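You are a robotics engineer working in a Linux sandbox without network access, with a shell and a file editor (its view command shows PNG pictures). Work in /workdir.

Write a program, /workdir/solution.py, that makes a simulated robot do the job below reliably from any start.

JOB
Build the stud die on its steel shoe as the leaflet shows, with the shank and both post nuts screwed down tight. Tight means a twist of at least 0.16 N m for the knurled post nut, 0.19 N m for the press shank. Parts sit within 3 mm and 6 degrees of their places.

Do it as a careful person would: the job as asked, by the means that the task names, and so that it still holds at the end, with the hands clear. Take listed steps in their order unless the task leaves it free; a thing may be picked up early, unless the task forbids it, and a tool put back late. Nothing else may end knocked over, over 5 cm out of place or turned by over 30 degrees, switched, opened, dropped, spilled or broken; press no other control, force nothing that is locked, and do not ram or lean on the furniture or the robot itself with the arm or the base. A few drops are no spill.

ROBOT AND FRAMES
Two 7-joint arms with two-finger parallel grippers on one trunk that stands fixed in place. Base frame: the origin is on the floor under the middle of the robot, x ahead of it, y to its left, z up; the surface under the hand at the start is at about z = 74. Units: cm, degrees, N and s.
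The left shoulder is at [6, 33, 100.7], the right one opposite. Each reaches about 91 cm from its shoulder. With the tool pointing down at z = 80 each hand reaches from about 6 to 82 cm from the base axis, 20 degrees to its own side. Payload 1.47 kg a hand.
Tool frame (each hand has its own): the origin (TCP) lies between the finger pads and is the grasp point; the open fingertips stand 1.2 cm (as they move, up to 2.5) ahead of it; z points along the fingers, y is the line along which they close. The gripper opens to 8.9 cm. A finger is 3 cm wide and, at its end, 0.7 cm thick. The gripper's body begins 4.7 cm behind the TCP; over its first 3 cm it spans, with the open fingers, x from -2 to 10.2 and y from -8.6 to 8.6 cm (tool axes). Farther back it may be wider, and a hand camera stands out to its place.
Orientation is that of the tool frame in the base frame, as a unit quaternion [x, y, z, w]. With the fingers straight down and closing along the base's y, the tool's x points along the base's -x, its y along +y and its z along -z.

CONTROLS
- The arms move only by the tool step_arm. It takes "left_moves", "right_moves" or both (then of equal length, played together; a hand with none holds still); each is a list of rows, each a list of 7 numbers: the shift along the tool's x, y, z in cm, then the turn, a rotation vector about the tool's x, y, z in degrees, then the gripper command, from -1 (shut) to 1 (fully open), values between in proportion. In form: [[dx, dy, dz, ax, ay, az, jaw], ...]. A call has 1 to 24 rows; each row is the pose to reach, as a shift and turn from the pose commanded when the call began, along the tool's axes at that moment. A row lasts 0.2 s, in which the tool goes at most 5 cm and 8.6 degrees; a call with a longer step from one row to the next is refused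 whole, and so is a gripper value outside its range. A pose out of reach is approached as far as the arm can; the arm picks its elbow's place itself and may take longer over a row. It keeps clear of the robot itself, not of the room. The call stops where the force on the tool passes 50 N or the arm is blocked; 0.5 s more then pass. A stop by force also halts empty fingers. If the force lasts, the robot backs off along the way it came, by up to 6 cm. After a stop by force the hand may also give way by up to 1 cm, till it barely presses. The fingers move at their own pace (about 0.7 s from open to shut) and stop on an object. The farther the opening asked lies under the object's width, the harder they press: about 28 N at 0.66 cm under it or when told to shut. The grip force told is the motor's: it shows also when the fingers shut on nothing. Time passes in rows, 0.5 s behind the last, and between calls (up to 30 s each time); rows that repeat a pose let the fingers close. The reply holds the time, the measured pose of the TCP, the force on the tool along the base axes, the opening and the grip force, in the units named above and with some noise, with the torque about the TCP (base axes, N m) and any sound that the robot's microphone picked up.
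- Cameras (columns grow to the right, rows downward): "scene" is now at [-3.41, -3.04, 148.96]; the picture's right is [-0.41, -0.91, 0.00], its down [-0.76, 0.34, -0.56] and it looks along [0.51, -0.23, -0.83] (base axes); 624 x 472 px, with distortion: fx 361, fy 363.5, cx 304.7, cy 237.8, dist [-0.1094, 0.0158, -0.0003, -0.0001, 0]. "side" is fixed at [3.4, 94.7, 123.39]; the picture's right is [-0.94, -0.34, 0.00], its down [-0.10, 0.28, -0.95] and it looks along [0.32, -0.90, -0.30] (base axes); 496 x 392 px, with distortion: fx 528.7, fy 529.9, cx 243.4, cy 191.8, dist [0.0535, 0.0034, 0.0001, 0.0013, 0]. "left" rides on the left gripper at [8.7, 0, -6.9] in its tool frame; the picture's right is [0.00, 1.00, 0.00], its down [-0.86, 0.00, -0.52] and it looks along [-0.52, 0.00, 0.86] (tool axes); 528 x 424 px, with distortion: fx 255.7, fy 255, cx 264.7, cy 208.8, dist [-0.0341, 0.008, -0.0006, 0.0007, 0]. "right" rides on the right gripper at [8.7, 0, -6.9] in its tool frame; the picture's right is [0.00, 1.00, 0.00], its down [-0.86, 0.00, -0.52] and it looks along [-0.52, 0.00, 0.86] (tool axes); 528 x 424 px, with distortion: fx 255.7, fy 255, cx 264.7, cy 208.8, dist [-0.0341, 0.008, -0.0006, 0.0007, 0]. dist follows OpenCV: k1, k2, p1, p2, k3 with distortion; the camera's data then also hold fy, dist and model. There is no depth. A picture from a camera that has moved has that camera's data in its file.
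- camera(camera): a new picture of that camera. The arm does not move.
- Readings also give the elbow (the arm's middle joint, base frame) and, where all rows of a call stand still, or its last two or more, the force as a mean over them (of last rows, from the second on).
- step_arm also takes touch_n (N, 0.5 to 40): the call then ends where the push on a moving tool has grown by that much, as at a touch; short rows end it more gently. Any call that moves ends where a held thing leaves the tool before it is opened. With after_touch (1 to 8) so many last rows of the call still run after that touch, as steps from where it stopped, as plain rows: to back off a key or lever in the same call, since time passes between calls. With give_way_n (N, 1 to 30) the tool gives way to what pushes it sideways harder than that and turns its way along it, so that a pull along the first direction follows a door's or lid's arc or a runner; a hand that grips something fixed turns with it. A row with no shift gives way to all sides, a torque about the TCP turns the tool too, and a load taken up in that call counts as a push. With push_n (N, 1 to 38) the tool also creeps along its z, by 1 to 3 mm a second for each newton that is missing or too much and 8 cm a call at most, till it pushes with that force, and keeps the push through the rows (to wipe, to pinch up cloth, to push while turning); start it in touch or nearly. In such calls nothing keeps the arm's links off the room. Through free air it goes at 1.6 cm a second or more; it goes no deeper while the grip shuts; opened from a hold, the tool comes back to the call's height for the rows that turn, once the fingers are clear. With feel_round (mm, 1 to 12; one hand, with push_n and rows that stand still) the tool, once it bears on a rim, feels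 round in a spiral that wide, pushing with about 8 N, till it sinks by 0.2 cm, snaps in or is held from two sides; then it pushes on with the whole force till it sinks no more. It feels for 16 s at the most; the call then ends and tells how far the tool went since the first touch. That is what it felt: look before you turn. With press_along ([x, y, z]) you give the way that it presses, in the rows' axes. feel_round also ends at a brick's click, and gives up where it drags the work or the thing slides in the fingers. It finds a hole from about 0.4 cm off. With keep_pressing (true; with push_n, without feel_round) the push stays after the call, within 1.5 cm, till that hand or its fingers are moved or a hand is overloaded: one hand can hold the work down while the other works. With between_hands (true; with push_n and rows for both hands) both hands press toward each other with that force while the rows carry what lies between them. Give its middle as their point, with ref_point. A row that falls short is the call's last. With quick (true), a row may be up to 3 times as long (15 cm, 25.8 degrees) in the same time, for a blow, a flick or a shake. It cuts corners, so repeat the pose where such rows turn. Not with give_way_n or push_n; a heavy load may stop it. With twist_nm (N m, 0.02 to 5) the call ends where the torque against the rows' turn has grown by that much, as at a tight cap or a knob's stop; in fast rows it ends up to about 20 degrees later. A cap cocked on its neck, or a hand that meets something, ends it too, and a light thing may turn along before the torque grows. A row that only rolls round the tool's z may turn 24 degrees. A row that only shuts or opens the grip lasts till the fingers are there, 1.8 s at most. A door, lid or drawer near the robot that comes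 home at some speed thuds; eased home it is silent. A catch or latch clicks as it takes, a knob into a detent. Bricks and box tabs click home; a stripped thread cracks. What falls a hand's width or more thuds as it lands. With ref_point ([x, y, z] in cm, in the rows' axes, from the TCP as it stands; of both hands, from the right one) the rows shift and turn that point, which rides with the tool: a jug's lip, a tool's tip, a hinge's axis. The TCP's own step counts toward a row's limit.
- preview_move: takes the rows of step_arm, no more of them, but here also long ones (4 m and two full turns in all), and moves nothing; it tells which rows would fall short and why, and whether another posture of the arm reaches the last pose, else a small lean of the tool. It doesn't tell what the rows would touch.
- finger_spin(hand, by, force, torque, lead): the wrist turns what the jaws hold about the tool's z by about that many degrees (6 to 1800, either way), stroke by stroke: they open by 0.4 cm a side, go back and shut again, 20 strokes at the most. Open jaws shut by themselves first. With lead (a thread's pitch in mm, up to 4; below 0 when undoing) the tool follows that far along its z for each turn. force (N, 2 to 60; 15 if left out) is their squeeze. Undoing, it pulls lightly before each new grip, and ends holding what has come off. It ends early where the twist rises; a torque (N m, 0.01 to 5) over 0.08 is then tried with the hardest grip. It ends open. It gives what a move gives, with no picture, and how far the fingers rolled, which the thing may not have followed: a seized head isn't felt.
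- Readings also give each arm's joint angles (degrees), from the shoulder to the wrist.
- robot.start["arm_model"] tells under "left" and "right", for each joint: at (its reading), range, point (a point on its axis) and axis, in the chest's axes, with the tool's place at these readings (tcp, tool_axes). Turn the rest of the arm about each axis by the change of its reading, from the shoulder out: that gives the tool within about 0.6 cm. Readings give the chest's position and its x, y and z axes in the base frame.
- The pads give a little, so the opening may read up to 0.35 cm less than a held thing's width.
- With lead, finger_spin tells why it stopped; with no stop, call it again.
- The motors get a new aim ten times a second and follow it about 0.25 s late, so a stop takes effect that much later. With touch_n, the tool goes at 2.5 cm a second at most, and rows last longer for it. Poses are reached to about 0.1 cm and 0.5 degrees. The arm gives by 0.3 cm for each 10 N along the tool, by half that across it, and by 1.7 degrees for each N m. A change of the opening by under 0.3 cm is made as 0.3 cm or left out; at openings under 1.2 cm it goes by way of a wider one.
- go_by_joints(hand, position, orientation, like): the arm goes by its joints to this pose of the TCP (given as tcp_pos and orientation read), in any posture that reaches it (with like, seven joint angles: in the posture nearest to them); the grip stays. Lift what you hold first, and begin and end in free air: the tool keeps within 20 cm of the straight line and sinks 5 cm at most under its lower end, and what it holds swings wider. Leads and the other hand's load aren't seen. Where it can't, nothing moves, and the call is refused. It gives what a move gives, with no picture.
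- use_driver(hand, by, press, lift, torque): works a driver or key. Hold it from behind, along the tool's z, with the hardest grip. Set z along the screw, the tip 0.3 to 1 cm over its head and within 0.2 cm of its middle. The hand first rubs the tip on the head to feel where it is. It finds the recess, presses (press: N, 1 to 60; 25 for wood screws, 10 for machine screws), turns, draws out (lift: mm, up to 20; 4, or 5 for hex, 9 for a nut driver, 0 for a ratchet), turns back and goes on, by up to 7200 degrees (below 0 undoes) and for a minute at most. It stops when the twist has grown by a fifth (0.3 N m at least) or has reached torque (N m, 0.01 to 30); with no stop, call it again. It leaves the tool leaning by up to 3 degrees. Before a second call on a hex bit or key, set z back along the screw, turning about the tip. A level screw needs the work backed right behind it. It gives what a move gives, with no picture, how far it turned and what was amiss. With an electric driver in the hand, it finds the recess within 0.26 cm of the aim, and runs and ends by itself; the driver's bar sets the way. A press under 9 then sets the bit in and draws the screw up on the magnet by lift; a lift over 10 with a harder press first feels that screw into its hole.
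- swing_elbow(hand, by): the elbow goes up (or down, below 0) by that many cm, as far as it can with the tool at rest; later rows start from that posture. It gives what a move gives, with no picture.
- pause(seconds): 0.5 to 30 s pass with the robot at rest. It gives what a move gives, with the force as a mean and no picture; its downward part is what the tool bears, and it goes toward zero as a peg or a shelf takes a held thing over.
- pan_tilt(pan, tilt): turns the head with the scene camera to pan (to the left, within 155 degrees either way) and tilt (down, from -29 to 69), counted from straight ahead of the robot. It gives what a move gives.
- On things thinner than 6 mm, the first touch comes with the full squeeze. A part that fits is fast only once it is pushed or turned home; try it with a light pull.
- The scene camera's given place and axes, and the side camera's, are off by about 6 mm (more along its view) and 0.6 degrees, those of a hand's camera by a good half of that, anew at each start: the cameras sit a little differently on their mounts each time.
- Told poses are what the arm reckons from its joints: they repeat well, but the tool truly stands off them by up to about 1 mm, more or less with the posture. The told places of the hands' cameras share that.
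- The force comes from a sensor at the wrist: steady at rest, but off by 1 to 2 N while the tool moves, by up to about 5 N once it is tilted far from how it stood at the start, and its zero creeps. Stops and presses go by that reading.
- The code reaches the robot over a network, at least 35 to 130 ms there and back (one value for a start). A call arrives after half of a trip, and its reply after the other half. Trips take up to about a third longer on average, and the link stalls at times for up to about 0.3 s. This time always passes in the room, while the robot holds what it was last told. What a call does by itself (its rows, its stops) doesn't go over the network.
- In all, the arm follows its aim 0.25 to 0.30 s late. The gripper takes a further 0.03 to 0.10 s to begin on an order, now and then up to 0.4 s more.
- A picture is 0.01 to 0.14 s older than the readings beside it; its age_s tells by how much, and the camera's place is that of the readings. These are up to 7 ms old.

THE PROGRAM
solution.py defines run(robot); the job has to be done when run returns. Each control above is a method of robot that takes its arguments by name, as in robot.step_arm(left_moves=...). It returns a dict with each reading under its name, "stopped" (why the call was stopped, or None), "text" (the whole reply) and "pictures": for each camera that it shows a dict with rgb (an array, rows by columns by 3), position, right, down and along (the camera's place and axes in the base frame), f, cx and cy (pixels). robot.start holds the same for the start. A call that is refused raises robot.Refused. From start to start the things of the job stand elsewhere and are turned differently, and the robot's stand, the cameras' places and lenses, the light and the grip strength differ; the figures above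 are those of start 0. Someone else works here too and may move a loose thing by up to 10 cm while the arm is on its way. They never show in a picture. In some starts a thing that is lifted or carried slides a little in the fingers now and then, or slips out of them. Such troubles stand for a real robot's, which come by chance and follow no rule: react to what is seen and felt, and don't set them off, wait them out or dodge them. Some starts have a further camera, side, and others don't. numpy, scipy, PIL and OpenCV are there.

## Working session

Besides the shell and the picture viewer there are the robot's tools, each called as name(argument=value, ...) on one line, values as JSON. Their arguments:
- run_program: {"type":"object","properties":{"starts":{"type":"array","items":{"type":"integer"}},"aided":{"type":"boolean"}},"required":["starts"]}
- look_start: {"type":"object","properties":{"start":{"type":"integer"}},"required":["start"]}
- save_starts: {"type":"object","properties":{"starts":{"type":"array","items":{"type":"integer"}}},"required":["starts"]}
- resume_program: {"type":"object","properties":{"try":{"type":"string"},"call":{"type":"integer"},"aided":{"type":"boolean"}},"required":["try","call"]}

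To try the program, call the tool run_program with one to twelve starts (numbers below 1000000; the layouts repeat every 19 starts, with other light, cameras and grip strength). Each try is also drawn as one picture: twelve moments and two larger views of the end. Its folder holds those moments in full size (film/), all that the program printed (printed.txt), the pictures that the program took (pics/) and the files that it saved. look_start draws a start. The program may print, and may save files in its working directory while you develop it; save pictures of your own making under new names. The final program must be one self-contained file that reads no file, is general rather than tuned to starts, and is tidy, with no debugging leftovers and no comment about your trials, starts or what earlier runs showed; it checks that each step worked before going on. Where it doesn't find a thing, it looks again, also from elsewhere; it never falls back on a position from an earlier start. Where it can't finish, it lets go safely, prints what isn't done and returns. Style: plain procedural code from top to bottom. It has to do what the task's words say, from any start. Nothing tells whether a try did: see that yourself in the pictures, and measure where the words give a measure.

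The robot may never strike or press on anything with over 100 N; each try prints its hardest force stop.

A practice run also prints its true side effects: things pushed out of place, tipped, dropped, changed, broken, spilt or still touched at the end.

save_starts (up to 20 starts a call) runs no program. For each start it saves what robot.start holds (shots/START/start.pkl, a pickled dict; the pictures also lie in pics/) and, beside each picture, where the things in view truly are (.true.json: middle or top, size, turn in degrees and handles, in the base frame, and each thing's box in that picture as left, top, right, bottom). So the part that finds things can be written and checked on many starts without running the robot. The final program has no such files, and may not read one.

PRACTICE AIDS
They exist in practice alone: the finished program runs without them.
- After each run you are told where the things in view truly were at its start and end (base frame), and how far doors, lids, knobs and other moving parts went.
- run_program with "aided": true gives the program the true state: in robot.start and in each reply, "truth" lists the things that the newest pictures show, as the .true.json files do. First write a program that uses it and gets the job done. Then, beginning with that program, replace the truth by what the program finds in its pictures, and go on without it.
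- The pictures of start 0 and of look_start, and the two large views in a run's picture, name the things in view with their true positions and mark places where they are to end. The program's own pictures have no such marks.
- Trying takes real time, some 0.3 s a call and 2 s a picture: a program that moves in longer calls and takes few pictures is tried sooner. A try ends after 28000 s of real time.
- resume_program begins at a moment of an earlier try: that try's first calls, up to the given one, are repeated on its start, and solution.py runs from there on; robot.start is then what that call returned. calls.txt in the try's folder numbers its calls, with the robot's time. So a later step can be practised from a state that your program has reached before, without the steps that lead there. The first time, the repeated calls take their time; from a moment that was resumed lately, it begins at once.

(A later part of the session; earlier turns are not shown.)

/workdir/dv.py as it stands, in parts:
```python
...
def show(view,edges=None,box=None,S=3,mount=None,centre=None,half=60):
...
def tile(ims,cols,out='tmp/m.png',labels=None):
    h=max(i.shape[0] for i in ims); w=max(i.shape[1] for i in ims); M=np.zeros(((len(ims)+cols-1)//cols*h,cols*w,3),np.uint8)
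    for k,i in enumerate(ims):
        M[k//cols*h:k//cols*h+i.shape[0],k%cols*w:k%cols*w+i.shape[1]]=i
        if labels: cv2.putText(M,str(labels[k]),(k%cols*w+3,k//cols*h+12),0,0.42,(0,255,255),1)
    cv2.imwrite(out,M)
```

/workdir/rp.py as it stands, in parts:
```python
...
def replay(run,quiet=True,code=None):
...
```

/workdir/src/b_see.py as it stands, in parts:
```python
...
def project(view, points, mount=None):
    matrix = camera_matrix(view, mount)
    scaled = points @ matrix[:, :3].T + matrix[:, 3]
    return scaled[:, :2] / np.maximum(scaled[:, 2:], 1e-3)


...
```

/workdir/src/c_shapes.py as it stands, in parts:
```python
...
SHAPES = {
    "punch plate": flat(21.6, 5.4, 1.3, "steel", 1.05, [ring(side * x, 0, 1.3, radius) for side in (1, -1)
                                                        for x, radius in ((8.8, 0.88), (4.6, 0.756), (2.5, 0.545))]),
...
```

```bash
cd /workdir; for s in 42 52; do echo == $s; awk '/^punch [0-9]/,0' runs/019_start$s/out.txt | cut -c1-150 | grep -v '^ *File\|^    \|^plate' | head -60; done
```

```text
== 42
punch 489.4 call 236
  sight punch right 0 0.0 270 0.0 0.68 0.57 [ 0.08 -0.03] -0.0
  down [ 0.04 -0.01 -0.02] None
  grip 2.2 [-0.04  0.    6.6 ] [0.2, -0.3, 0.1] [26.9, 59.1, 39.2, 63.6, -35.8, 68.3, -25.7]
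  held [ 0.06 -0.03 -0.01] [-0.39 -0.  ] 0.77
  base [-0.06  0.02] 0.02 0.64
  in 0.04 [0.03 0.01]
  check 0.83 0.71 [-0.05  0.02] -89.7
punch 519.9 call 251
  sight punch left 0 0.0 170 0.6 0.72 0.57 [-0.  0.] 0.0
  down [-0.04  0.05 -0.03] None
  grip 2.16 [ 0.04 -0.    6.61] [0.1, 0.1, 0.0] [130.4, -30.4, -114.7, 127.1, -39.3, 46.5, 31.5]
  held [-0.03  0.    0.01] [ 0.47 -0.  ] 0.55
  base [0.01 0.04] 0.14 0.73
  lower 8.65 [2.06 9.14] [ 0. -0.  0.]
  lower 7.71 [2.62 8.71] [0. 0. 0.]
  lower 7.1 [3.12 8.44] [-0.   0.1 -0. ]
  lower 6.69 [3.63 8.25] [0.  0.1 0.1]
  lower 6.32 [3.88 8.09] [ 0.1  0.1 -0. ]
  lower 5.76 [3.94 7.79] [0.1 0.1 0. ]
  lower 5.27 [3.93 7.58] [ 0.2  0.2 -0.1]
  held [ 0.03 -0.01  0.  ] [0.86 0.  ] 0.91
  lower 5.15 [4.26 7.34] [-0.  -0.2  0.2]
  lower 4.74 [4.27 7.15] [0.  0.  0.1]
  lower 4.2 [4.1  6.89] [-0. -0.  0.]
  lower 3.62 [3.74 6.64] [-0.1 -0.1 -0.1]
  lower 3.3 [3.56 6.52] [ 0.  -0.1  0.1]
  lower 3.17 [3.82 6.48] [-0.1  0.   0.1]
  lower 3.07 [3.86 6.51] [-0.   0.  -0.1]
  held [-0.  0.  0.] [0.84 0.  ] 0.85
  lower 4.13 [4.29 6.98] [-0.1  0.1 -0.1]
  lower 3.89 [4.36 6.95] [-0.1 -0.  -0.2]
  lower 3.65 [4.41 6.9 ] [-0.   0.1  0. ]
  lower 3.56 [4.75 6.94] [-0.1 -0.  -0. ]
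  lower 3.37 [5.05 6.97] [-0.2 -0.  -0.1]
  lower 3.32 [5.26 7.09] [-0.   0.1 -0.1]
  lower 3.01 [5.06 6.92] [-0.2 -0.1 -0.2]
  held [ 0.   -0.02 -0.  ] [ 0.77 -0.  ] 0.91
  lower 3.9 [5.4  6.77] [-0.1 -0.   0.1]
  lower 3.66 [5.33 6.72] [ 0.  -0.1  0.1]
  lower 3.4 [5.38 6.73] [-0.1 -0.1  0. ]
  lower 3.16 [5.03 6.53] [ 0.  -0.   0.1]
  lower 2.97 [5.02 6.49] [-0.  -0.1  0.1]
  lower 2.93 [5.23 6.54] [-0.  -0.2  0.2]
  held [ 0.01  0.   -0.  ] [0.91 0.  ] 0.91
  lower 4.19 [5.21 6.64] [-0.   0.1  0.2]
  lower 3.98 [5.47 6.7 ] [-0.1  0.1  0.1]
  lower 3.86 [5.66 6.75] [-0.   0.1  0.2]
  lower 3.75 [5.84 6.76] [0.  0.  0.2]
  lower 3.69 [6.04 6.82] [0.1 0.1 0.3]
  lower 3.57 [6.21 6.85] [0.1 0.2 0.2]
  lower 3.48 [6.41 6.92] [-0.   0.2  0.2]
  held [ 0.01  0.01 -0.  ] [0.94 0.  ] 0.87
  lower 4.24 [6.78 6.63] [-0.   0.   0.1]
  lower 3.91 [6.51 6.61] [ 0.2 -0.  -0. ]
  lower 3.71 [6.63 6.66] [ 0.  -0.1  0. ]
  lower 3.48 [6.65 6.59] [ 0.1 -0.1  0.1]
  lower 3.4 [6.73 6.7 ] [-0.  -0.2 -0. ]
  lower 3.23 [6.71 6.68] [ 0.1 -0.   0. ]
  lower 3.07 [6.8  6.67] [ 0.1 -0.  -0.1]
== 52
punch 489.9 call 237
  sight punch right 0 0.0 270 0.0 0.88 1.0 [-0.04  0.02] 0.0
  down [-0.02  0.06 -0.  ] None
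  grip 2.21 [ 0.02 -0.    6.58] [-0.4, -0.1, 0.4] [49.5, 35.6, -1.4, 94.0, 1.0, 50.4, -42.2]
  held [ 0.05 -0.01  0.  ] [0.34 0.  ] 0.83
  base [-0.01  0.  ] 0.1 0.74
  in 0.02 [-0.    0.06]
  check 0.91 0.86 [-0.01 -0.02] -89.9
punch 521.3 call 252
  sight punch right 0 0.0 260 0.0 0.82 0.79 [-0.08  0.04] 0.0
  down [ 0.01 -0.01  0.06] None
  grip 2.16 [-0.01  0.    6.52] [-0.4, 0.0, 0.0] [48.0, 30.5, -2.5, 102.6, 1.6, 47.0, -35.2]
  held [ 0.28 -0.    0.02] [-1.33  0.  ] 0.55
  base [ 0.06 -0.02] -0.04 0.59
  lower 3.16 [0.03 0.06] [0.6 2.5 1. ]
  lower 0.36 [0.  0.1] [0.4 0.8 1.2]
  lower 0.36 [0.01 0.08] [-0.2  0.1  1. ]
  held [0.18 0.01 0.01] [ 0.48 -0.  ] 0.53
  lower 4.37 [0.03 0.05] [ 0.3 -0.   0.7]
  lower 4.37 [0.05 0.05] [ 0.  -0.1  0.9]
  held [-0.17  0.01  0.01] [-1.17  0.  ] 0.91
  lower 0.35 [0.08 0.02] [0.3 0.4 1. ]
  lower 0.35 [ 0.05 -0.04] [0.1 0.4 1.1]
  held [ 0.22 -0.   -0.  ] [1.2 0. ] 0.47
  lower 4.35 [0.08 0.01] [-0.1 -0.2  0.5]
  lower 4.35 [0.09 0.02] [-0.4 -0.2  0.7]
  held [-0.23  0.01  0.01] [-1.28  0.  ] 0.91
  lower 3.31 [0.12 0.03] [0.7 0.4 0.4]
  lower 1.08 [0.14 0.13] [ 3.2  2.9 -0.4]
  lower 0.34 [0.14 0.09] [0.5 0.3 0.8]
  lower 0.34 [0.1  0.05] [-0.3 -0.1  0.7]
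  held [ 0.19 -0.01  0.  ] [ 0.79 -0.  ] 0.47
  lower 4.33 [0.08 0.03] [ 0.  -0.   0.7]
  lower 4.33 [0.09 0.03] [-0.1 -0.2  0.7]
  held [ 0.1  -0.01 -0.01] [ 1.88 -0.  ] 0.38
  lower 0.32 [ 0.06 -0.01] [-0.  -0.1  0.7]
  lower 0.32 [0.07 0.  ] [-0.3 -0.1  0.7]
  held [ 0.04 -0.01 -0.01] [ 1.26 -0.  ] 0.51
  lower 4.33 [0.07 0.05] [-0.  -0.4  0.9]
  lower 4.33 [0.1  0.06] [ 0.  -0.1  1. ]
  held [-0.21 -0.    0.01] [-1.01 -0.  ] 0.87
  lower 4.22 [ 0.07 -0.08] [ 0.2 -0.7  0.5]
  lower 3.05 [ 0.03 -0.07] [0.1 0.1 0.2]
  lower 0.37 [-0.02 -0.11] [-1.  -2.4  1.4]
  lower 0.37 [ 0.01 -0.06] [ 0.  -0.1  0.7]
  held [ 0.13 -0.   -0.01] [ 0.41 -0.  ] 0.6
the punch does not go home; looking again
TROUBLE at call 353 677.0 [ 40.05 -29.46  92.9 ] 2.16
  stood True [ 0.02 -0.01  0.65]
no punch was found; looking again
TROUBLE at call 377 713.3 [ 27.48  14.86 104.99] 8.88
no punch was found; looking again
TROUBLE at call 395 740.6 [ 27.96 -56.59 105.  ] 8.88
no punch was found; looking again
TROUBLE at call 413 767.4 [ 27.43  14.86 104.98] 8.88
no punch was found; looking again
TROUBLE at call 431 794.3 [ 27.94 -56.56 105.01] 8.88
no punch was found; looking again
TROUBLE at call 449 821.1 [ 27.48  14.87 104.97] 8.88
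no punch was found; looking again
```

```bash
cd /workdir; for s in 43 44 45; do echo == $s; cat runs/019_start$s/out.txt | cut -c1-150 | grep -v '^ *File\|^    ' | head -42; done; echo == 47;  awk '/^keeper plate [0-9]/,0' runs/019_start47/out.txt | cut -c1-150 | head -40; echo == 53; awk '/^shank [0-9]/,/^post/' runs/019_start53/out.txt | cut -c1-150
```

```text
== 43
cal right [  0.09   0.07  -0.31   0.38   0.03  -0.17  55.01 -15.04  74.07   0.04  -0.01  89.94] 0.95
cal left [ -0.28   0.15  -0.15   0.01  -0.06  -0.28  54.93 -14.91  73.79   0.16  -0.    89.98] 0.91
plate [92] plate [85] spring [88, 86, 52] pilot [91, 46] nut [96, 93, 67] collar [88, 85, 44] anvil [88, 82, 59] shank [66, 32] dowel [93, 89, 30] pin
anvil 78.8 call 44
  sight anvil right 10 0.0 200 0.8 0.94 0.86 [ 0.1  -0.13] -0.0
  down [-0.02  0.04 -0.01] None
  grip 2.41 [-0.26 -0.    4.11] [0.2, -0.1, 0.1] [-17.3, 48.5, 44.9, 96.8, -47.5, 43.8, 28.1]
  held [-0.04 -0.   -0.01] [-0.03  0.  ] 0.86
  base [0.01 0.03] 0.19 0.79
  lower 0.93 [-0.01  0.02] [-0.4  0.1  0. ]
  in -0.03 [0.07 0.01]
  check 0.76 0.71 [0.07 0.02] -89.9
anvil 120.8 call 62
  sight anvil right 10 0.0 170 0.9 0.94 0.63 [ 0.13 -0.04] -0.0
  down [ 0.03 -0.03  0.02] None
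  grip 0.0 [-0.31  0.    4.08] [0.1, -0.1, 0.6] [6.2, 49.7, 38.2, 87.9, -46.9, 51.4, 72.3]
the anvil is not in the fingers; looking again
TROUBLE at call 67 131.3 [59.95  2.32 78.07] 0.0
plate [92] plate [84] spring [88, 86, 52] pilot [91, 44] nut [96, 94, 69] collar [88, 81, 44] anvil [89, 58] shank [67, 32] dowel [92, 89, 30] pin [93
  sight anvil right 10 0.0 150 1.2 0.95 0.76 [ 0.14 -0.05] -0.0
  down [ 0.04  0.08 -0.  ] None
  grip 2.41 [-0.31 -0.    4.1 ] [-0.4, 0.3, 1.2] [12.8, 63.1, 37.5, 61.0, -47.1, 64.8, 82.8]
  held [ 0.07 -0.01  0.  ] [-0.03  0.  ] 0.69
  base [-0.03 -0.02] 0.09 0.63
  in 0.03 [-0.02 -0.03]
  check 0.94 0.75 [ 0.01 -0.02] -89.9
bronze pilot 195.2 call 101
  sight bronze pilot right 0 0.0 220 0.0 0.76 0.95 [ 0.05 -0.02] -0.0
  down [ 0.    0.03 -0.03] None
  grip 4.28 [-0.   -0.    4.02] [0.1, -0.2, 0.4] [-11.6, 32.8, 55.4, 124.5, -41.1, 43.4, 31.4]
  held [ 0.02 -0.   -0.01] [ 0.32 -0.  ] 0.98
  base [-0.02 -0.01] -0.09 0.64
  in 0.06 [0.05 0.01]
  check 0.75 0.87 [-0.06  0.01] -89.9
nest pin 220.2 call 115
  sight nest pin right 0 0.0 190 0.8 0.88 0.82 [-0.02 -0.06] 0.0
  down [-0.02 -0.02 -0.01] None
  grip 1.19 [0.02 0.   4.83] [0.1, 0.1, 0.5] [14.8, 58.7, 42.2, 69.9, -39.3, 65.5, 48.7]
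  held [ 0.14  0.02 -0.01] [ 1.64 -0.  ] 0.58
  base [-0.02 -0.01] 0.15 0.51
  in -0.01 [0.01 0.02]
  check 0.66 0.68 [-0.11 -0.03] -89.9
== 44
cal right [  0.45  -0.35  -0.51   0.19  -0.24  -0.03  55.06 -25.02  74.04   0.2    0.02  90.01] 0.91
cal left [ -0.19  -0.02   0.19   0.12   0.01   0.02  54.99 -24.97  73.92   0.22   0.1   90.05] 0.91
plate [93] plate [86] spring [90, 87, 55] pilot [93, 37] nut [96, 91, 64] collar [92, 89, 46] anvil [93, 87, 64] shank [63, 34] dowel [95, 93, 27] pin
anvil 77.3 call 44
  sight anvil right 10 0.0 200 0.8 0.92 0.78 [ 0.14 -0.15] -0.0
  down [-0.03  0.07  0.09] None
  grip 2.36 [-0.25 -0.    4.01] [0.1, 0.3, 0.2] [-7.6, 54.0, 36.4, 80.7, -38.7, 47.5, 19.0]
  held [-0.03  0.   -0.01] [0.31 0.  ] 0.79
  base [-0.01  0.08] 0.08 0.54
  lower 0.97 [-0. -0.] [-0.1 -0.  -0.2]
  in 0.13 [-0.   -0.02]
  check 0.73 0.71 [0.   0.04] -90.0
anvil 119.5 call 61
  sight anvil right 30 0.9 100 3.9 0.97 0.76 [ 0.15 -0.17] 0.0
  down [-0.04 -0.03 -0.  ] None
  grip 2.36 [0.02 0.   4.36] [0.7, -0.1, 0.7] [7.2, 47.1, 39.0, 92.2, -54.8, 77.6, 147.3]
  held [ 0.22 -0.   -0.  ] [ 3.8 -0. ] 0.79
  base [0.03 0.04] -0.1 0.85
  lower 1.36 [0.02 0.02] [ 0.  -0.2  0.4]
  lower 1.25 [-0.03 -0.04] [-0.2 -0.7  1.1]
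  lower 1.14 [ 0.17 -0.07] [0.2 0.8 0.5]
  lower 1.03 [ 0.34 -0.19] [-0.2 -0.6  0.8]
  lower 1.16 [0.1  0.03] [-0.2 -0.   1.6]
  held [ 0.03  0.   -0.01] [2.43 0.  ] 0.72
  lower 1.36 [ 0.03 -0.01] [-0.1 -0.4  1.1]
  lower 1.32 [ 0.06 -0.04] [-0.5 -0.4  1.3]
  lower 1.31 [ 0.08 -0.03] [ 0.4 -0.2  0.8]
  held [-0.03  0.01 -0.  ] [ 1.57 -0.  ] 0.54
  lower 1.12 [ 0.04 -0.05] [ 0.8 -1.8  1.5]
  lower 1.08 [ 0.11 -0.06] [ 0.6 -0.2  1.1]
  held [-0.18 -0.01  0.  ] [-1.39 -0.  ] 0.69
  lower 1.07 [0.09 0.  ] [1.1 1.5 1.3]
  lower 1.06 [0.14 0.01] [0.3 0.3 1.4]
  held [ 0.08 -0.01  0.  ] [ 0.11 -0.  ] 0.76
  lower 1.22 [ 0.17 -0.04] [ 0.4 -0.5  0.8]
  lower 1.19 [ 0.16 -0.03] [ 0.3 -0.6  1.2]
  held [ 0.04  0.03 -0.  ] [0.63 0.  ] 0.51
  lower 1.33 [0.14 0.01] [-0.4 -0.4  1. ]
  lower 1.27 [ 0.04 -0.02] [ 0.2 -0.8  1.5]
  lower 1.26 [0.01 0.02] [ 1.  -0.1  1.6]
  lower 1.23 [ 0.11 -0.08] [-0.1 -0.3  1. ]
  held [ 0.36 -0.05  0.01] [ 1.67 -0.  ] 0.48
== 45
cal right [-0.1  -0.13  0.28 -0.04  0.17 -0.35 50.02 -9.97 74.01  0.18 -0.03 90.04] 0.95
cal left [  0.23  -0.08  -0.    -0.15   0.01  -0.27  49.99 -10.01  74.01   0.1   -0.06  90.09] 0.95
plate [92] plate [85] spring [91, 90, 56] pilot [94, 40] nut [96, 95, 71] collar [90, 86, 47] anvil [93, 92, 58] shank [71, 31] dowel [96, 94, 30] pin
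anvil 76.7 call 44
  sight anvil right 10 0.0 230 0.8 0.76 0.71 [0.03 0.02] 0.0
  down [ 0.02 -0.02 -0.01] None
  grip 2.32 [-0.3   0.    4.11] [-0.7, -0.2, 0.3] [-90.2, -45.0, 130.2, 106.5, 52.3, 42.4, -37.7]
the right arm was stopped on its way: stopped in row 4 (right hand): the held thing left the tool; the commanded pose is now the measured one; looking
TROUBLE at call 51 103.1 [46.96  9.14 81.1 ] 0.0
plate [92] plate [85] spring [91, 90, 58] pilot [94, 40] nut [97, 96, 70] collar [90, 86, 48] anvil [94, 59, 56] shank [72, 33] dowel [96, 94, 31] pin
  sight anvil right 30 0.0 160 2.8 0.92 0.94 [-0. -0.] 0.0
  down [ 0.07 -0.03 -0.05] None
  grip 2.32 [-0.87  0.    3.95] [0.1, 0.9, 1.3] [-52.3, -70.5, 106.0, 123.9, 61.1, 41.0, 41.0]
  held [ 0.05  0.01 -0.  ] [ 1.33 -0.  ] 0.37
  base [-0.02  0.05] 0.1 0.65
  in 0.44 [0.02 0.02]
  check 0.94 0.9 [-0.01 -0.02] -90.0
anvil 166.3 call 85
  sight anvil right 45 0.9 270 7.0 0.71 0.31 [0.   0.42] 0.0
  down [ 2.42 -0.11 -3.05] None
  grip 0.0 [-2.91  0.    7.34] [-1.2, 0.1, -0.5] [47.6, 84.6, 33.6, 27.2, -1.7, 35.6, -48.1]
the anvil is not in the fingers; looking again
TROUBLE at call 90 176.9 [49.26 40.65 81.25] 0.0
plate [92] plate [85] spring [92, 90, 58] pilot [94, 39] nut [97, 96, 69] collar [90, 86, 47] anvil [61, 58] shank [71, 32] dowel [95, 94, 28] pin [93
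  sight anvil right 45 0.9 270 7.0 0.7 0.39 [0.11 0.48] 0.0
  down [ 2.5  -0.22 -3.16] None
  grip 0.0 [-2.99  0.    7.45] [-1.0, 0.2, -0.3] [47.0, 87.0, 41.7, 24.0, -12.3, 37.7, -45.3]
the anvil is not in the fingers; looking again
TROUBLE at call 116 227.1 [49.24 40.65 81.38] 0.0
plate [92] plate [86] spring [91, 90, 57] pilot [94, 40] nut [97, 96, 70] collar [90, 86, 47] anvil [59, 57] shank [71, 33] dowel [96, 94, 30] pin [93
  sight anvil right 45 0.9 270 7.0 0.71 0.35 [0.01 0.45] -0.0
  down [ 2.05 -0.18 -2.88] None
  grip 0.0 [-2.54  0.    7.17] [-0.9, -0.4, -0.5] [-121.9, -85.9, 163.4, 20.8, 56.7, 42.8, -59.8]
the anvil is not in the fingers; looking again
TROUBLE at call 142 277.0 [49.27 40.51 80.86] 0.0
plate [92] plate [85] spring [92, 89, 57] pilot [94, 40] nut [97, 95, 70] collar [90, 86, 47] anvil [59, 57] shank [73, 32] dowel [95, 93, 29] pin [92
there is no way to take the anvil; looking again
TROUBLE at call 162 307.4 [ 36.14  27.16 104.99] 8.87
plate [92] plate [85] spring [91, 89, 57] pilot [94, 41] nut [97, 95, 70] collar [90, 85, 46] anvil [60, 58] shank [71, 33] dowel [95, 94, 29] pin [94
  sight anvil right 45 0.9 270 7.0 0.71 0.33 [0.   0.42] 0.0
  down [ 2.5  -0.1  -3.19] None
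  grip 0.0 [-3.    0.    7.48] [-0.9, 0.1, -0.7] [47.6, 85.1, 34.6, 26.1, -3.1, 36.5, -47.7]
== 47
keeper plate 656.1 call 319
  sight keeper plate right 0 0.0 174 0.0 0.89 0.8 [-0.14  0.  ] -0.3
  down [ 0.05 -0.08 -0.03] None
  grip 4.39 [-0.05  0.    2.6 ] [0.7, -0.1, 0.5] [-35.9, 38.4, 34.1, 106.2, -30.1, 44.6, 20.7]
  held [0.01 0.   0.  ] [-0.29  0.1 ] 0.59
  base [0. 0.] 0.0 0.29
  in -0.02 [0.03 0.03]
  check 0.86 0.74 [ 0.08 -0.01] 0.3
headed dowel 689.7 call 335
  sight headed dowel left 10 0.0 90 1.5 0.96 1.0 [ 0.08 -0.03] 0.0
  down [0.11 0.03 0.06] None
  grip 1.61 [-0.67 -0.    5.62] [0.1, -0.2, -0.4] [156.5, -70.5, -114.1, 69.7, -54.1, 69.7, -54.1]
  held [ 0.05 -0.01  0.01] [ 0.28 -0.  ] 0.95
  base [-0.   -0.06] -0.01 0.67
  lower 4.02 [0.53 3.76] [ 0.4 -0.2  0.3]
  lower 3.29 [0.42 3.39] [ 0.5 -0.4  0.4]
  lower 3.02 [0.13 2.98] [1.3 0.1 3.6]
  lower 3.01 [0.12 2.74] [-1.1  0.1  8.1]
  lower 3.01 [0.31 2.64] [-0.5  0.5 12.7]
  held [-0.22  0.    0.  ] [-2.  0.] 0.95
  lower 2.95 [0.36 2.71] [ 0.2 -0.3 -4.1]
  lower 2.96 [0.37 2.69] [-0.1 -0.6 -2.1]
  held [ 0.03 -0.01  0.01] [-1.65 -0.  ] 0.91
  lower 2.95 [0.45 3.07] [0.1 0.3 0.6]
  lower 2.94 [0.53 3.07] [-0.7 -0.8  4.1]
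  lower 2.91 [0.56 2.94] [-0.5  0.9  9.3]
  lower 2.85 [0.46 2.59] [ 1.   1.2 14.8]
  lower 2.56 [0.2  2.21] [ 3.2 -0.7 17.2]
  lower 2.41 [0.03 1.93] [ 3.  -2.  19.9]
  lower 2.21 [-0.11  1.82] [ 3.3 -3.4 18.7]
  held [ 0.21  0.01 -0.  ] [ 1.82 -0.  ] 0.4
  lower 2.03 [0.04 1.72] [ -1.    1.5 -10.4]
  lower 2.03 [0.07 1.48] [-0.7  2.2 -7.9]
  lower 2.03 [0.04 1.41] [ 0.4  1.6 -5.7]
  lower 2.03 [-0.02  1.3 ] [-0.5  1.3 -4.5]
  lower 1.95 [0.06 1.17] [-0.8  1.  -2.7]
  lower 1.87 [0.09 1.04] [-0.4  0.1 -1.7]
  lower 1.83 [0.01 1.08] [ 0.2 -0.3 -1.6]
  held [ 0.15  0.01 -0.  ] [1.56 0.  ] 0.44
  lower 1.84 [-0.47  1.28] [-0.   0.5  2.5]
== 53
shank 651.0 call 323
  sight shank right 0 0.0 240 0.1 0.42 1.0 [-0.12 -0.18] 3.0
the shank is not where it was; looking again
TROUBLE at call 325 654.0 [ 49.57 -39.28  80.21] 3.74
nut [95, 95, 66] shank [69, 32] 
  sight shank right 0 0.0 240 0.1 0.46 1.0 [-0.06  0.  ] 4.5
  end shade 0.01
  sight shank right 0 0.0 604 0.1 0.54 1.0 [0.18 0.24] -1.5
  down [-0.01 -0.03 -0.02] None
  grip 2.48 [-2.27  0.    1.54] [-0.8, -0.3, 0.4] [-61.7, 26.2, 51.9, 132.9, -36.1, 35.9, -45.4]
  stood True [ 0.04 -0.    0.02]
  sight shank right 50 0.0 -64 4.4 0.75 1.0 [-0.18  0.  ] 1.5
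  down [ 0.02 -0.   -0.03] None
  grip 2.45 [1.27 0.   4.44] [-1.2, -0.2, 1.1] [-43.4, 44.4, 25.5, 99.4, 15.3, 78.2, -144.2]
  stood True [-0.03  0.05 -0.1 ]
  sight shank right 0 0.0 180 0.0 0.82 0.55 [-0.08  0.13] 214.1
  down [ 0.05 -0.01 -0.01] None
  grip 2.48 [-0.05  0.    5.08] [-1.7, -1.1, 0.3] [-27.4, 11.7, 22.9, 136.7, -7.8, 32.8, 1.6]
  held [ 0.06  0.   -0.01] [ 0.45 -0.  ] 0.88
  base [-0.02  0.06] 0.1 0.56
  in 1.02 [-0.02  0.04]
  spin None 1050.0 [ 49.99 -15.11  92.38] [-0.9, -0.1, 0.2]
  spin None 900.0 [ 50.04 -15.03  92.01] [-1.3, -0.4, 0.2]
  spin the twist at the wrist rose to the torque asked for 242.0 [ 50.06 -15.02  91.92] [-1.2, -0.3, -0.1]
  check 0.76 0.48 [-0.18  0.03] -90.1
post nut 914.9 call 385
```

```bash
cd /workdir; cat > t14.py <<'E'
import pickle,sys
log=pickle.load(open(f'runs/{sys.argv[1]}/log.pkl','rb'))
a,b=int(sys.argv[2]),int(sys.argv[3])
for n in range(a,min(b,len(log))):
    nm,k,r=log[n]
    if isinstance(r,str): print(n,nm,'REFUSED',r); continue
    h='left' if 'left_moves' in k or k.get('hand')=='left' or k.get('camera')=='left' else 'right'
    rows=k.get(h+'_moves')
    first=[l for l in r['text'].split('\n') if not l.startswith(('time','left_','right_','chest','head'))]
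    print(n,nm,h,len(rows) if rows else '',round(r['time'],1),r[h+'_tcp_pos'],r[h+'_grip_width'],r[h+'_joint angles'],'|',' '.join(first)[:int(sys.argv[4]) if len(sys.argv)>4 else 260])
E
python t14.py 019_start42 251 266; python t14.py 019_start47 338 348; python t14.py 019_start45 46 53;  python t14.py 019_start45 85 91
```

```text
338 step_arm left 21 701.0 [70.84, 15.3, 87.03] 2.88 [156.7, -65.1, -111.2, 67.1, -50.4, 76.2, -54.9] | left joints allow a turn about the tool's z of: [120.0, -240.0]
46 step_arm right 19 95.6 [46.92, 9.09, 85.06] 3.69 [-85.9, -38.3, 123.5, 106.0, 44.5, 48.6, -32.8] | right joints allow a turn about the tool's z of: [220.0, -160.0]Traceback (most recent call last):
  File "/workdir/t14.py", line 10, in <module>
    print(n,nm,h,len(rows) if rows else '',round(r['time'],1),r[h+'_tcp_pos'],r[h+'_grip_width'],r[h+'_joint angles'],'|',' '.join(first)[:int(sys.argv[4]) if len(sys.argv)>4 else 260])
                                                 ~^^^^^^^^
KeyError: 'time'
Traceback (most recent call last):
  File "/workdir/t14.py", line 10, in <module>
    print(n,nm,h,len(rows) if rows else '',round(r['time'],1),r[h+'_tcp_pos'],r[h+'_grip_width'],r[h+'_joint angles'],'|',' '.join(first)[:int(sys.argv[4]) if len(sys.argv)>4 else 260])
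                                                 ~^^^^^^^^
KeyError: 'time'
Traceback (most recent call last):
  File "/workdir/t14.py", line 10, in <module>
    print(n,nm,h,len(rows) if rows else '',round(r['time'],1),r[h+'_tcp_pos'],r[h+'_grip_width'],r[h+'_joint angles'],'|',' '.join(first)[:int(sys.argv[4]) if len(sys.argv)>4 else 260])
                                                 ~^^^^^^^^
KeyError: 'time'
Traceback (most recent call last):
  File "/workdir/t14.py", line 10, in <module>
    print(n,nm,h,len(rows) if rows else '',round(r['time'],1),r[h+'_tcp_pos'],r[h+'_grip_width'],r[h+'_joint angles'],'|',' '.join(first)[:int(sys.argv[4]) if len(sys.argv)>4 else 260])
                                                 ~^^^^^^^^
KeyError: 'time'
```

```bash
cd /workdir; sed -i "s/^    h='left' if/    if nm=='camera': print(n,'camera'); continue\n    h='left' if/" t14.py
python t14.py 019_start42 251 266 400; python t14.py 019_start47 342 348 400; python t14.py 019_start45 49 53 400;  python t14.py 019_start45 85 91 400
```

```text
251 camera
252 step_arm right 5 522.1 [45.05, -10.54, 105.02] 2.88 [-17.0, -8.2, 43.8, 109.6, 5.9, 76.2, -55.0] | right joints allow a turn about the tool's z of: [270.0, -120.0]
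253 step_arm right 17 526.1 [29.93, -48.05, 108.01] 2.88 [-52.0, -39.6, 13.1, 131.4, 8.5, 87.5, -10.1] | right joints allow a turn about the tool's z of: [260.0, -270.0]
254 step_arm left 15 529.8 [50.92, 21.91, 87.91] 3.49 [119.1, -23.4, -100.9, 124.9, -28.9, 54.2, 25.3] | left joints allow a turn about the tool's z of: [220.0, -160.0]
255 camera
256 step_arm left 4 531.5 [50.9, 21.92, 85.35] 3.49 [123.6, -25.6, -106.2, 126.1, -32.3, 51.1, 27.5] | left joints allow a turn about the tool's z of: [220.0, -160.0]
257 step_arm left 11 534.3 [50.93, 21.93, 80.91] 3.49 [130.5, -30.3, -114.8, 127.2, -39.3, 46.4, 31.9] | left joints allow a turn about the tool's z of: [220.0, -160.0]
258 step_arm left 3 535.7 [50.92, 21.93, 80.91] 2.16 [130.4, -30.4, -114.7, 127.1, -39.3, 46.5, 31.5] | left joints allow a turn about the tool's z of: [220.0, -160.0]
259 step_arm left 4 537.1 [51.01, 21.94, 83.89] 2.16 [125.9, -27.6, -108.9, 126.4, -35.1, 49.8, 28.7] | left joints allow a turn about the tool's z of: [220.0, -160.0]
260 step_arm left 21 540.8 [46.46, -9.47, 97.96] 2.16 [175.5, -57.7, -91.0, 81.4, -58.0, 93.7, 14.6] | left hand out of reach, approached as far as the arm can: row 14 (row 14: joint 1 at its end (1 is at the shoulder); short by 2.5 cm and 4.0 degrees) left joints allow a turn about the tool's z of: [190.0, -160.0]
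261 camera
262 step_arm left 10 541.8 [46.44, -9.56, 97.97] 2.16 [175.7, -57.7, -91.1, 81.3, -58.0, 93.7, 14.7] | left hand out of reach, approached as far as the arm can: row 1 (row 1: joint 1 at its end (1 is at the shoulder); short by 1.4 cm and 2.0 degrees) left joints allow a turn about the tool's z of: [190.0, -160.0]
263 step_arm left 3 543.0 [46.43, -9.56, 97.97] 2.16 [175.7, -57.7, -91.1, 81.3, -58.0, 93.7, 14.7] | left joints allow a turn about the tool's z of: [190.0, -160.0]
264 step_arm left 24 544.6 [46.54, -9.6, 97.74] 2.16 [175.3, -59.3, -89.6, 81.6, -59.6, 94.0, 15.2] | left hand out of reach, approached as far as the arm can: row 5 (row 5: joint 1 at its end (1 is at the shoulder); short by 0.4 cm and 1.0 degrees) left joints allow a turn about the tool's z of: [190.0, -160.0]
265 step_arm left 24 546.4 [46.53, -9.83, 97.28] 2.16 [175.4, -55.0, -94.8, 82.5, -54.5, 89.5, 12.9] | left hand out of reach, approached as far as the arm can: row 6 (row 6: joint 1 at its end (1 is at the shoulder); short by 0.3 cm and 1.0 degrees) left joints allow a turn about the tool's z of: [190.0, -160.0]
342 step_arm left 3 707.0 [70.98, 15.31, 79.98] 1.61 [156.5, -70.5, -114.1, 69.7, -54.1, 69.7, -54.1] | left joints allow a turn about the tool's z of: [120.0, -240.0]
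343 step_arm left 4 708.5 [70.97, 15.38, 82.99] 1.61 [156.4, -68.3, -112.5, 68.8, -52.8, 72.6, -54.4] | left joints allow a turn about the tool's z of: [120.0, -240.0]
344 step_arm left 15 711.3 [65.61, -1.24, 96.98] 1.56 [175.1, -68.7, -91.5, 54.6, -66.7, 92.1, -30.9] | left hand out of reach, approached as far as the arm can: row 10 (row 10: joint 1 at its end (1 is at the shoulder); short by 1.8 cm and 1.0 degrees) left joints allow a turn about the tool's z of: [140.0, -200.0]
345 camera
346 step_arm left 7 712.5 [65.72, -1.3, 96.74] 1.56 [175.9, -69.2, -91.3, 53.3, -67.1, 92.7, -30.7] | left hand out of reach, approached as far as the arm can: row 1 (row 1: joint 1 at its end (1 is at the shoulder); short by 1.2 cm and 0.0 degrees) left joints allow a turn about the tool's z of: [140.0, -200.0]
347 step_arm left 3 713.8 [65.72, -1.32, 96.76] 1.56 [175.9, -69.2, -91.3, 53.4, -67.2, 92.7, -30.7] | left joints allow a turn about the tool's z of: [140.0, -200.0]
49 step_arm right 12 100.0 [46.97, 9.14, 78.1] 3.69 [-90.2, -45.0, 130.2, 106.5, 52.3, 42.4, -37.7] | right joints allow a turn about the tool's z of: [220.0, -160.0]
50 step_arm right 3 101.7 [46.96, 9.15, 78.12] 2.32 [-90.2, -45.0, 130.2, 106.5, 52.3, 42.4, -37.7] | right joints allow a turn about the tool's z of: [220.0, -160.0]
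51 step_arm right 4 103.1 [46.96, 9.14, 81.1] 0.0 [-88.0, -42.3, 126.9, 106.5, 49.4, 45.2, -35.8] | right joints allow a turn about the tool's z of: [220.0, -160.0] stopped in row 4 (right hand): the held thing left the tool; the commanded pose is now the measured one
52 step_arm right 4 104.5 [46.97, 9.16, 85.09] 0.0 [-85.3, -39.1, 122.6, 105.8, 45.5, 49.2, -33.3] | right joints allow a turn about the tool's z of: [220.0, -160.0]
85 camera
86 step_arm right 20 172.7 [49.43, 40.59, 84.42] 3.72 [45.8, 81.2, 36.5, 29.6, -6.2, 37.3, -45.2] | right joints allow a turn about the tool's z of: [230.0, -130.0]
87 camera
88 step_arm right 4 173.8 [49.34, 40.75, 82.58] 3.72 [48.4, 85.8, 36.0, 22.6, -5.2, 38.8, -46.7] | right hand out of reach, approached as far as the arm can: row 2 (row 2: the arm is stretched; short by 0.7 cm and 0.0 degrees) right joints allow a turn about the tool's z of: [230.0, -130.0]
89 step_arm right 13 175.3 [49.31, 40.62, 81.25] 3.72 [47.7, 84.8, 33.6, 26.7, -1.7, 35.8, -48.2] | right hand out of reach, approached as far as the arm can: row 4 (row 4: the arm is stretched; short by 0.5 cm and 0.0 degrees) right joints allow a turn about the tool's z of: [230.0, -130.0]
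90 step_arm right 3 176.9 [49.26, 40.65, 81.25] 0.0 [47.6, 84.6, 33.6, 27.2, -1.7, 35.6, -48.1] | right joints allow a turn about the tool's z of: [230.0, -130.0]
```

```bash
cd /workdir; for d in runs/018_start0 runs/019_start*; do echo -n "${d#*start}: "; awk '/^[a-z].* call [0-9]+$/{k=substr($(NF-3),1,3)} /^  in /{printf "%s:%s ",k,$2} /looking again/{printf "[T] "}' $d/out.txt | cut -c1-330; echo; done; grep -h "spin the" runs/019*/out.txt | awk '{print $(NF-7),$(NF-6),$(NF-5),$(NF-4),$(NF-3)}' | tr '\n' ';'
```

```text
0: 
39: anv:0.01 anv:-0.04 pil:0.01 pin:-0.02 pin:-0.01 pin:0.0 pin:0.09 col:4.07 col:4.05 spr:-0.01 spr:0.13 [T] pla:0.05 pun:0.07 pun:0.29 pla:0.02 dow:-0.04 dow:-0.03 sha:0.95 nut:1.31 nut:1.11 

40: 
41: anv:0.03 anv:0.01 pin:-0.02 pin:0.02 pin:-0.01 pin:0.06 col:4.03 col:4.11 spr:0.05 spr:0.18 [T] pla:0.01 pun:0.33 pun:0.25 pla:-0.02 dow:0.05 sha:0.99 nut:1.15 nut:1.15 

42: anv:-0.02 anv:0.03 pil:0.02 pin:-0.05 pin:-0.05 pin:0.02 pin:-0.08 col:4.06 col:4.09 spr:0.05 spr:0.1 pla:0.01 pun:0.04 [T] [T] [T] [T] [T] [T] [T] [T] 

43: anv:-0.03 [T] anv:0.03 pil:0.06 pin:-0.01 pin:-0.01 pin:0.03 pin:-0.04 col:4.14 col:4.19 spr:0.06 spr:0.07 pla:0.03 pun:-0.01 pun:0.32 pla:0.0 dow:-0.03 dow:0.24 sha:1.04 nut:1.16 nut:1.19 

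44: anv:0.13 anv:0.76 [T] [T] [T] [T] [T] [T] [T] [T] 

45: [T] anv:0.44 [T] [T] [T] [T] [T] [T] [T] [T] 

46: anv:-0.02 anv:0.02 pil:0.03 pin:0.07 pin:0.0 pin:0.03 pin:0.03 col:4.1 col:4.18 spr:0.16 spr:0.17 pla:0.02 pun:0.11 pun:0.03 pla:0.01 dow:0.0 dow:0.01 sha:1.03 nut:1.1 nut:1.14 

47: anv:0.02 anv:0.57 pil:0.05 pin:-0.05 pin:0.0 pin:0.04 pin:0.04 col:4.13 col:4.13 spr:0.07 spr:0.52 pla:0.06 pun:0.38 pun:0.6 pla:-0.02 [T] [T] [T] [T] [T] [T] [T] [T] 

48: anv:-0.01 anv:-0.0 pil:0.11 pin:0.05 pin:-0.0 pin:0.02 pin:0.08 col:4.11 col:4.13 spr:0.09 spr:0.12 pla:0.04 pun:0.03 pun:-0.03 pla:-0.03 dow:0.05 dow:0.02 sha:1.02 nut:1.14 nut:1.17 

52: anv:-0.02 anv:0.03 pil:0.04 pin:-0.01 pin:0.01 pin:0.02 pin:0.03 col:4.07 col:4.07 spr:0.1 spr:0.18 pla:0.07 pun:0.02 [T] [T] [T] [T] [T] [T] [T] [T] 

53: anv:0.02 anv:0.01 pil:0.06 pin:0.02 pin:0.01 pin:0.01 pin:0.01 col:4.16 col:4.1 spr:0.13 spr:0.11 pla:0.04 pun:0.02 pun:0.31 pla:0.02 dow:0.01 dow:0.02 [T] sha:1.02 nut:1.18 nut:1.17 

[ 49.96 -19.99 92. ];353.0 [ 50. -11.19 90.31];218.0 [ 50. -28.78 90.39];247.0 [ 55.05 -20.08 91.99];228.0 [ 55.03 -11.28 90.36];222.0 [ 54.99 -28.84 90.33];242.0 [ 55.01 -15.06 91.95];for 183.0 [55.01 -6.2 90.43];227.0 [ 55.03 -23.8 90.31];186.0 [ 44.92 -29.94 91.87];152.0 [ 45.04 -21.12 90.16];153.0 [ 45.05 -38.75 90.33];232.0 [ 50.05 -24.94 91.95];226.0 [ 50.08 -16.07 90.29];226.0 [ 50.05 -33.76 90.38];242.0 [ 50.06 -15.02 91.92];for 205.0 [50.01 -6.21 90.68];205.0 [ 50.08 -23.79 90.36];awk: fatal: cannot open file `runs/018_start0/out.txt' for reading: No such file or directory
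```

```bash
cd /workdir; cat > t15.py <<'E'
from dv import *; from rp import replay
import sys
ims=[];lab=[]
for run,kind,idx in [('019_start39','punch plate',(0,1)),('019_start41','punch plate',(0,)),('019_start52','punch',(0,1,3)),('019_start44','anvil',(1,2)),('019_start45','anvil',(0,))]:
    j,V=replay(run)
    H=[v for v in V if getattr(v,'tag',[0])[0]=='held' and v.tag[1]==kind]
    for i in idx:
        v=H[i]; c=v.tag[3][:,:3].mean(0)
        ims.append(show(v,v.tag[3],S=(1.5 if 'plate' in kind else 3),centre=c,half=(130 if 'plate' in kind else 65))); lab.append(f'{run[-2:]} {kind} {i}')
    del V,j
tile(ims,3,labels=lab)
E
python t15.py
```

```text
replay 019_start39 None
replay 019_start41 None
replay 019_start52 Trouble('the punch could not be fitted')
replay 019_start44 Trouble('the anvil could not be fitted')
replay 019_start45 Trouble('the anvil could not be fitted')
```

View /workdir/tmp/m.png

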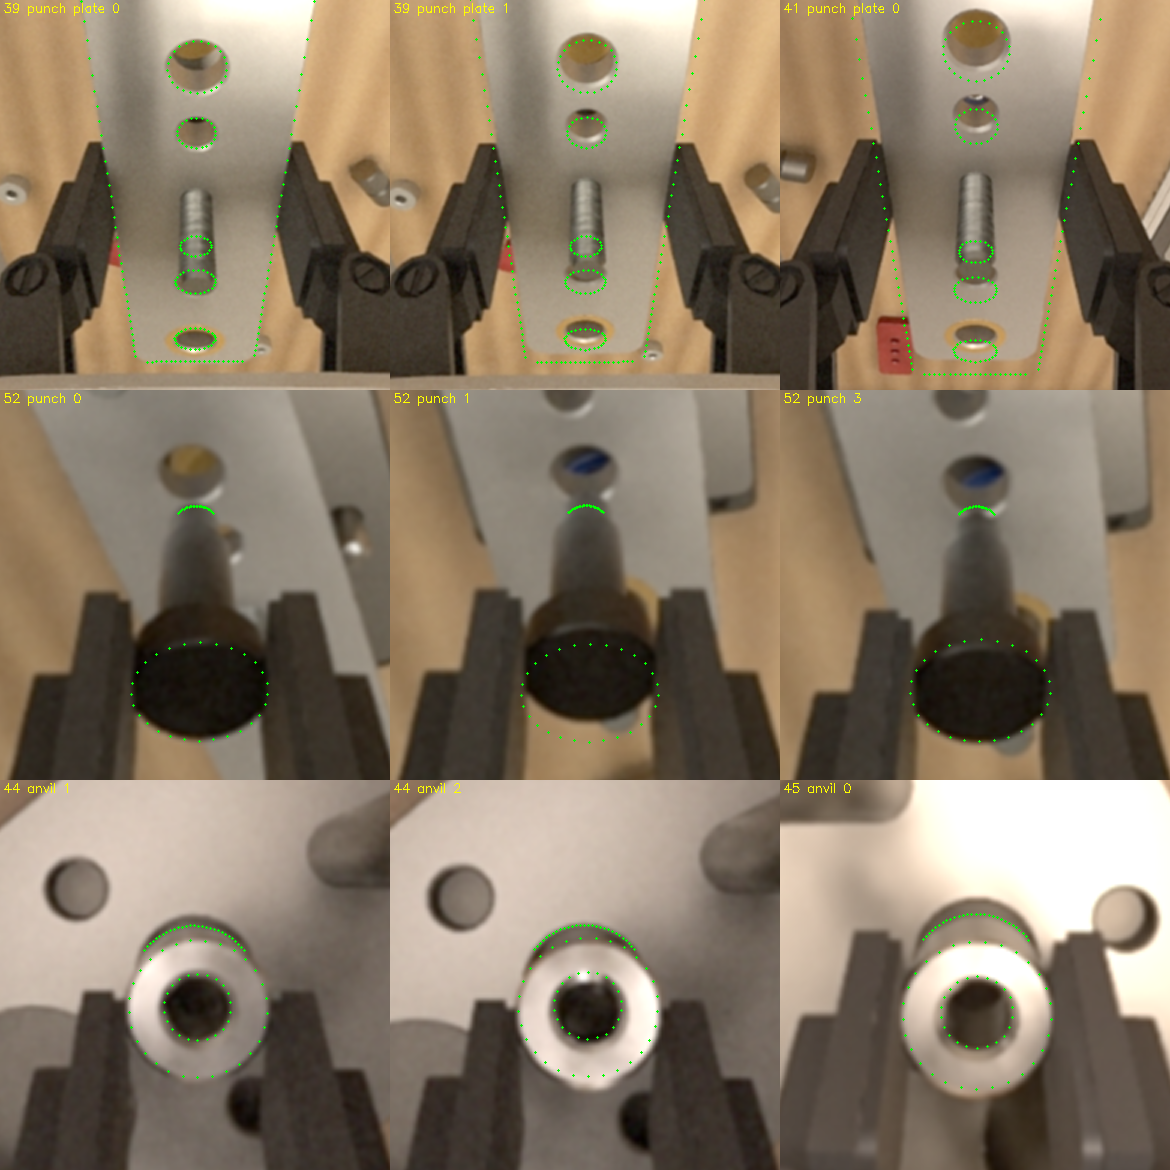

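```bash
cd /workdir; python - <<'E'
import glob,re
rows=[]
for d in sorted(glob.glob('runs/019_start*')):
    L=open(d+'/out.txt').read().split('\n')
    for i,l in enumerate(L):
        m=re.match(r'  sight (.*) (right|left) (-?\d+) (-?[\d.]+) ',l)
        if m and int(m[3]) and i+3<len(L) and L[i+3].startswith('  held'):
            k=i+4; out=[]
            while L[k].startswith(('  base','  lower','  in')):
                if not L[k].startswith('  base'): out.append(L[k].split()[1])
                k+=1
            rows.append((m[1],int(m[3]),d[-2:],m[2][0],m[4],L[i+3][7:],' '.join(out)))
for r in sorted(rows): print(*r)
E
```

```text
anvil 10 39 r 0.0 [-0.04 -0.   -0.01] [ 0.17 -0.  ] 0.81 0.01
anvil 10 39 r 0.0 [-0.05  0.   -0.  ] [ 0.16 -0.  ] 0.79 0.96 -0.04
anvil 10 41 l 0.0 [-0.05 -0.    0.  ] [0.15 0.  ] 0.79 0.01
anvil 10 41 l 0.0 [-0.07 -0.01 -0.  ] [-0.34  0.  ] 0.83 0.03
anvil 10 42 r 0.0 [-0.02 -0.01  0.01] [-0.24 -0.  ] 0.77 0.03
anvil 10 42 r 0.0 [-0.03 -0.01 -0.  ] [0.01 0.  ] 0.81 -0.02
anvil 10 43 r 0.0 [ 0.07 -0.01  0.  ] [-0.03  0.  ] 0.69 0.03
anvil 10 43 r 0.0 [-0.04 -0.   -0.01] [-0.03  0.  ] 0.86 0.93 -0.03
anvil 10 44 r 0.0 [-0.03  0.   -0.01] [0.31 0.  ] 0.79 0.97 0.13
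anvil 10 46 r 0.0 [ 0.   -0.01 -0.  ] [-0.22 -0.  ] 0.53 1.01 0.02
anvil 10 46 r 0.0 [-0.05 -0.   -0.  ] [0.3 0. ] 0.81 1.0 -0.02
anvil 10 47 r 0.0 [-0.07 -0.01  0.01] [-0.53  0.  ] 0.75 0.02
anvil 10 48 r 0.0 [ 0.08 -0.    0.  ] [0.11 0.  ] 0.8 -0.01
anvil 10 48 r 0.0 [-0.09 -0.01 -0.  ] [0.01 0.  ] 0.69 -0.0
anvil 10 52 r 0.0 [-0.04  0.01 -0.01] [-0.19  0.  ] 0.65 0.96 0.03
anvil 10 52 r 0.0 [-0.05  0.   -0.01] [-0.04  0.  ] 0.82 0.94 -0.02
anvil 10 53 r 0.0 [-0.04 -0.01 -0.  ] [-0.28  0.  ] 0.72 0.01
anvil 10 53 r 0.0 [-0.06 -0.01 -0.01] [-0.05  0.  ] 0.85 1.01 0.02
anvil 30 44 r 0.9 [ 0.22 -0.   -0.  ] [ 3.8 -0. ] 0.79 1.36 1.25 1.14 1.03 1.16
anvil 30 45 r 0.0 [ 0.05  0.01 -0.  ] [ 1.33 -0.  ] 0.37 0.44
anvil 30 47 l 0.0 [-0.04 -0.01 -0.01] [-0.09  0.  ] 0.67 0.95 0.57
bronze pilot 10 47 r 0.0 [ 0.04 -0.01 -0.03] [0.66 0.  ] 0.74 0.05
bronze pilot 10 48 l 0.0 [ 0.01  0.   -0.04] [0.38 0.  ] 0.97 0.11
die spring 30 47 r 0.0 [ 0.04 -0.    0.01] [ 0.88 -0.  ] 0.65 0.52
headed dowel 10 43 r 0.0 [ 0.06 -0.    0.  ] [1.1 0. ] 0.77 0.24
headed dowel 10 47 l 0.0 [ 0.05 -0.01  0.01] [ 0.28 -0.  ] 0.95 4.02 3.29 3.02 3.01 3.01
headed dowel 10 47 l 0.0 [-0.04 -0.03 -0.  ] [0.24 0.  ] 0.93 4.9 3.52 2.96 2.94 2.79 2.55 2.32
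nest pin 10 43 l 0.0 [ 0.08 -0.02 -0.  ] [ 0.6 -0. ] 0.7 -0.04
nest pin 10 48 r 0.0 [ 0.04  0.   -0.  ] [ 1.21 -0.  ] 0.79 0.99 -0.0
nest pin 10 53 r 0.0 [ 0.01 -0.02 -0.  ] [ 1.02 -0.  ] 0.88 1.02 0.01
nest pin 20 39 r 0.0 [ 0.07 -0.02 -0.  ] [0.64 0.  ] 0.84 0.0
nest pin 20 41 l 0.0 [0.1  0.01 0.  ] [ 0.72 -0.  ] 0.84 0.06
nest pin 20 41 r 0.0 [ 0.02 -0.04 -0.  ] [0.42 0.  ] 0.77 1.0 -0.01
nest pin 20 42 r 0.0 [ 0.05 -0.02  0.  ] [ 0.19 -0.  ] 0.74 1.0 0.02
nest pin 20 43 r 0.0 [ 0.04 -0.02 -0.  ] [0.53 0.  ] 0.81 0.03
nest pin 20 46 r 0.0 [ 0.07 -0.03  0.  ] [ 0.84 -0.  ] 0.77 0.99 0.03
nest pin 20 46 r 0.0 [-0.02  0.01 -0.  ] [ 0.62 -0.  ] 0.81 0.07
nest pin 20 47 l 0.0 [ 0.02  0.02 -0.  ] [0.67 0.  ] 0.81 0.04
nest pin 20 47 r 0.0 [ 0.02  0.01 -0.  ] [0.73 0.  ] 0.73 1.01 0.99
nest pin 20 52 r 0.0 [ 0.17 -0.    0.  ] [0.86 0.  ] 0.77 -0.01
nest pin 20 53 r 0.0 [-0.01 -0.03 -0.  ] [0.5 0. ] 0.86 0.01
punch 10 39 r 0.0 [ 0.07 -0.01 -0.  ] [0.96 0.  ] 0.85 0.29
punch 10 41 r 0.0 [ 0.05  0.02 -0.01] [0.01 0.  ] 0.85 1.96 0.33
punch 10 41 r 0.0 [ 0.11 -0.01 -0.  ] [ 0.86 -0.  ] 0.85 0.25
punch 10 43 l 0.0 [ 0.1  -0.04  0.  ] [-0.18 -0.  ] 0.89 0.32
punch 10 47 l 0.0 [ 0.18 -0.   -0.01] [ 1.9 -0. ] 0.66 2.83 0.38
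punch 10 53 r 0.0 [ 0.24 -0.01 -0.  ] [2.29 0.  ] 0.57 2.85 0.31
punch 20 47 l 0.0 [ 0.18 -0.02  0.01] [-0.31  0.  ] 0.93 0.6
punch plate 10 52 r 1.5 [ 0.08  0.01 -0.02] [-0.31 -0.03] 0.65 0.07
stop collar 10 42 r 0.0 [-0.05 -0.01  0.02] [-0.18  0.  ] 0.7 4.09
stop collar 20 47 l 0.0 [ 0.01 -0.01  0.02] [ 0.51 -0.  ] 0.65 4.13
```

```bash
cd /workdir; python - <<'E'
import cv2,glob,numpy as np
print(sorted(glob.glob('runs/019_start45/film/*')))
from dv import *; from rp import replay
j,V=replay('019_start45')
ims=[]
p=np.array([45.0,11.1,75.1])
n=0
for v in V[16:26]:
    u=project(v,p[None])[0]
    if 30<u[0]<500 and 30<u[1]<380 and n<4: ims.append(show(v,centre=p,S=4,half=48)); n+=1
j,V=replay('019_start44')
C=[v for v in V if getattr(v,'tag',[0])[0]=='check']
for v in C[1:5]: ims.append(show(v,centre=v.tag[1].position+[0,0,2],S=4,half=48))
tile(ims,4)
E
```

```text
['runs/019_start45/film/00_0s.png', 'runs/019_start45/film/01_28s.png', 'runs/019_start45/film/02_49s.png', 'runs/019_start45/film/03_77s.png', 'runs/019_start45/film/04_109s.png', 'runs/019_start45/film/05_149s.png', 'runs/019_start45/film/06_175s.png', 'runs/019_start45/film/07_227s.png', 'runs/019_start45/film/08_298s.png', 'runs/019_start45/film/09_375s.png', 'runs/019_start45/film/10_448s.png', 'runs/019_start45/film/11_539s.png']
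replay 019_start45 Trouble('the anvil could not be fitted')
replay 019_start44 Trouble('the anvil could not be fitted')
```

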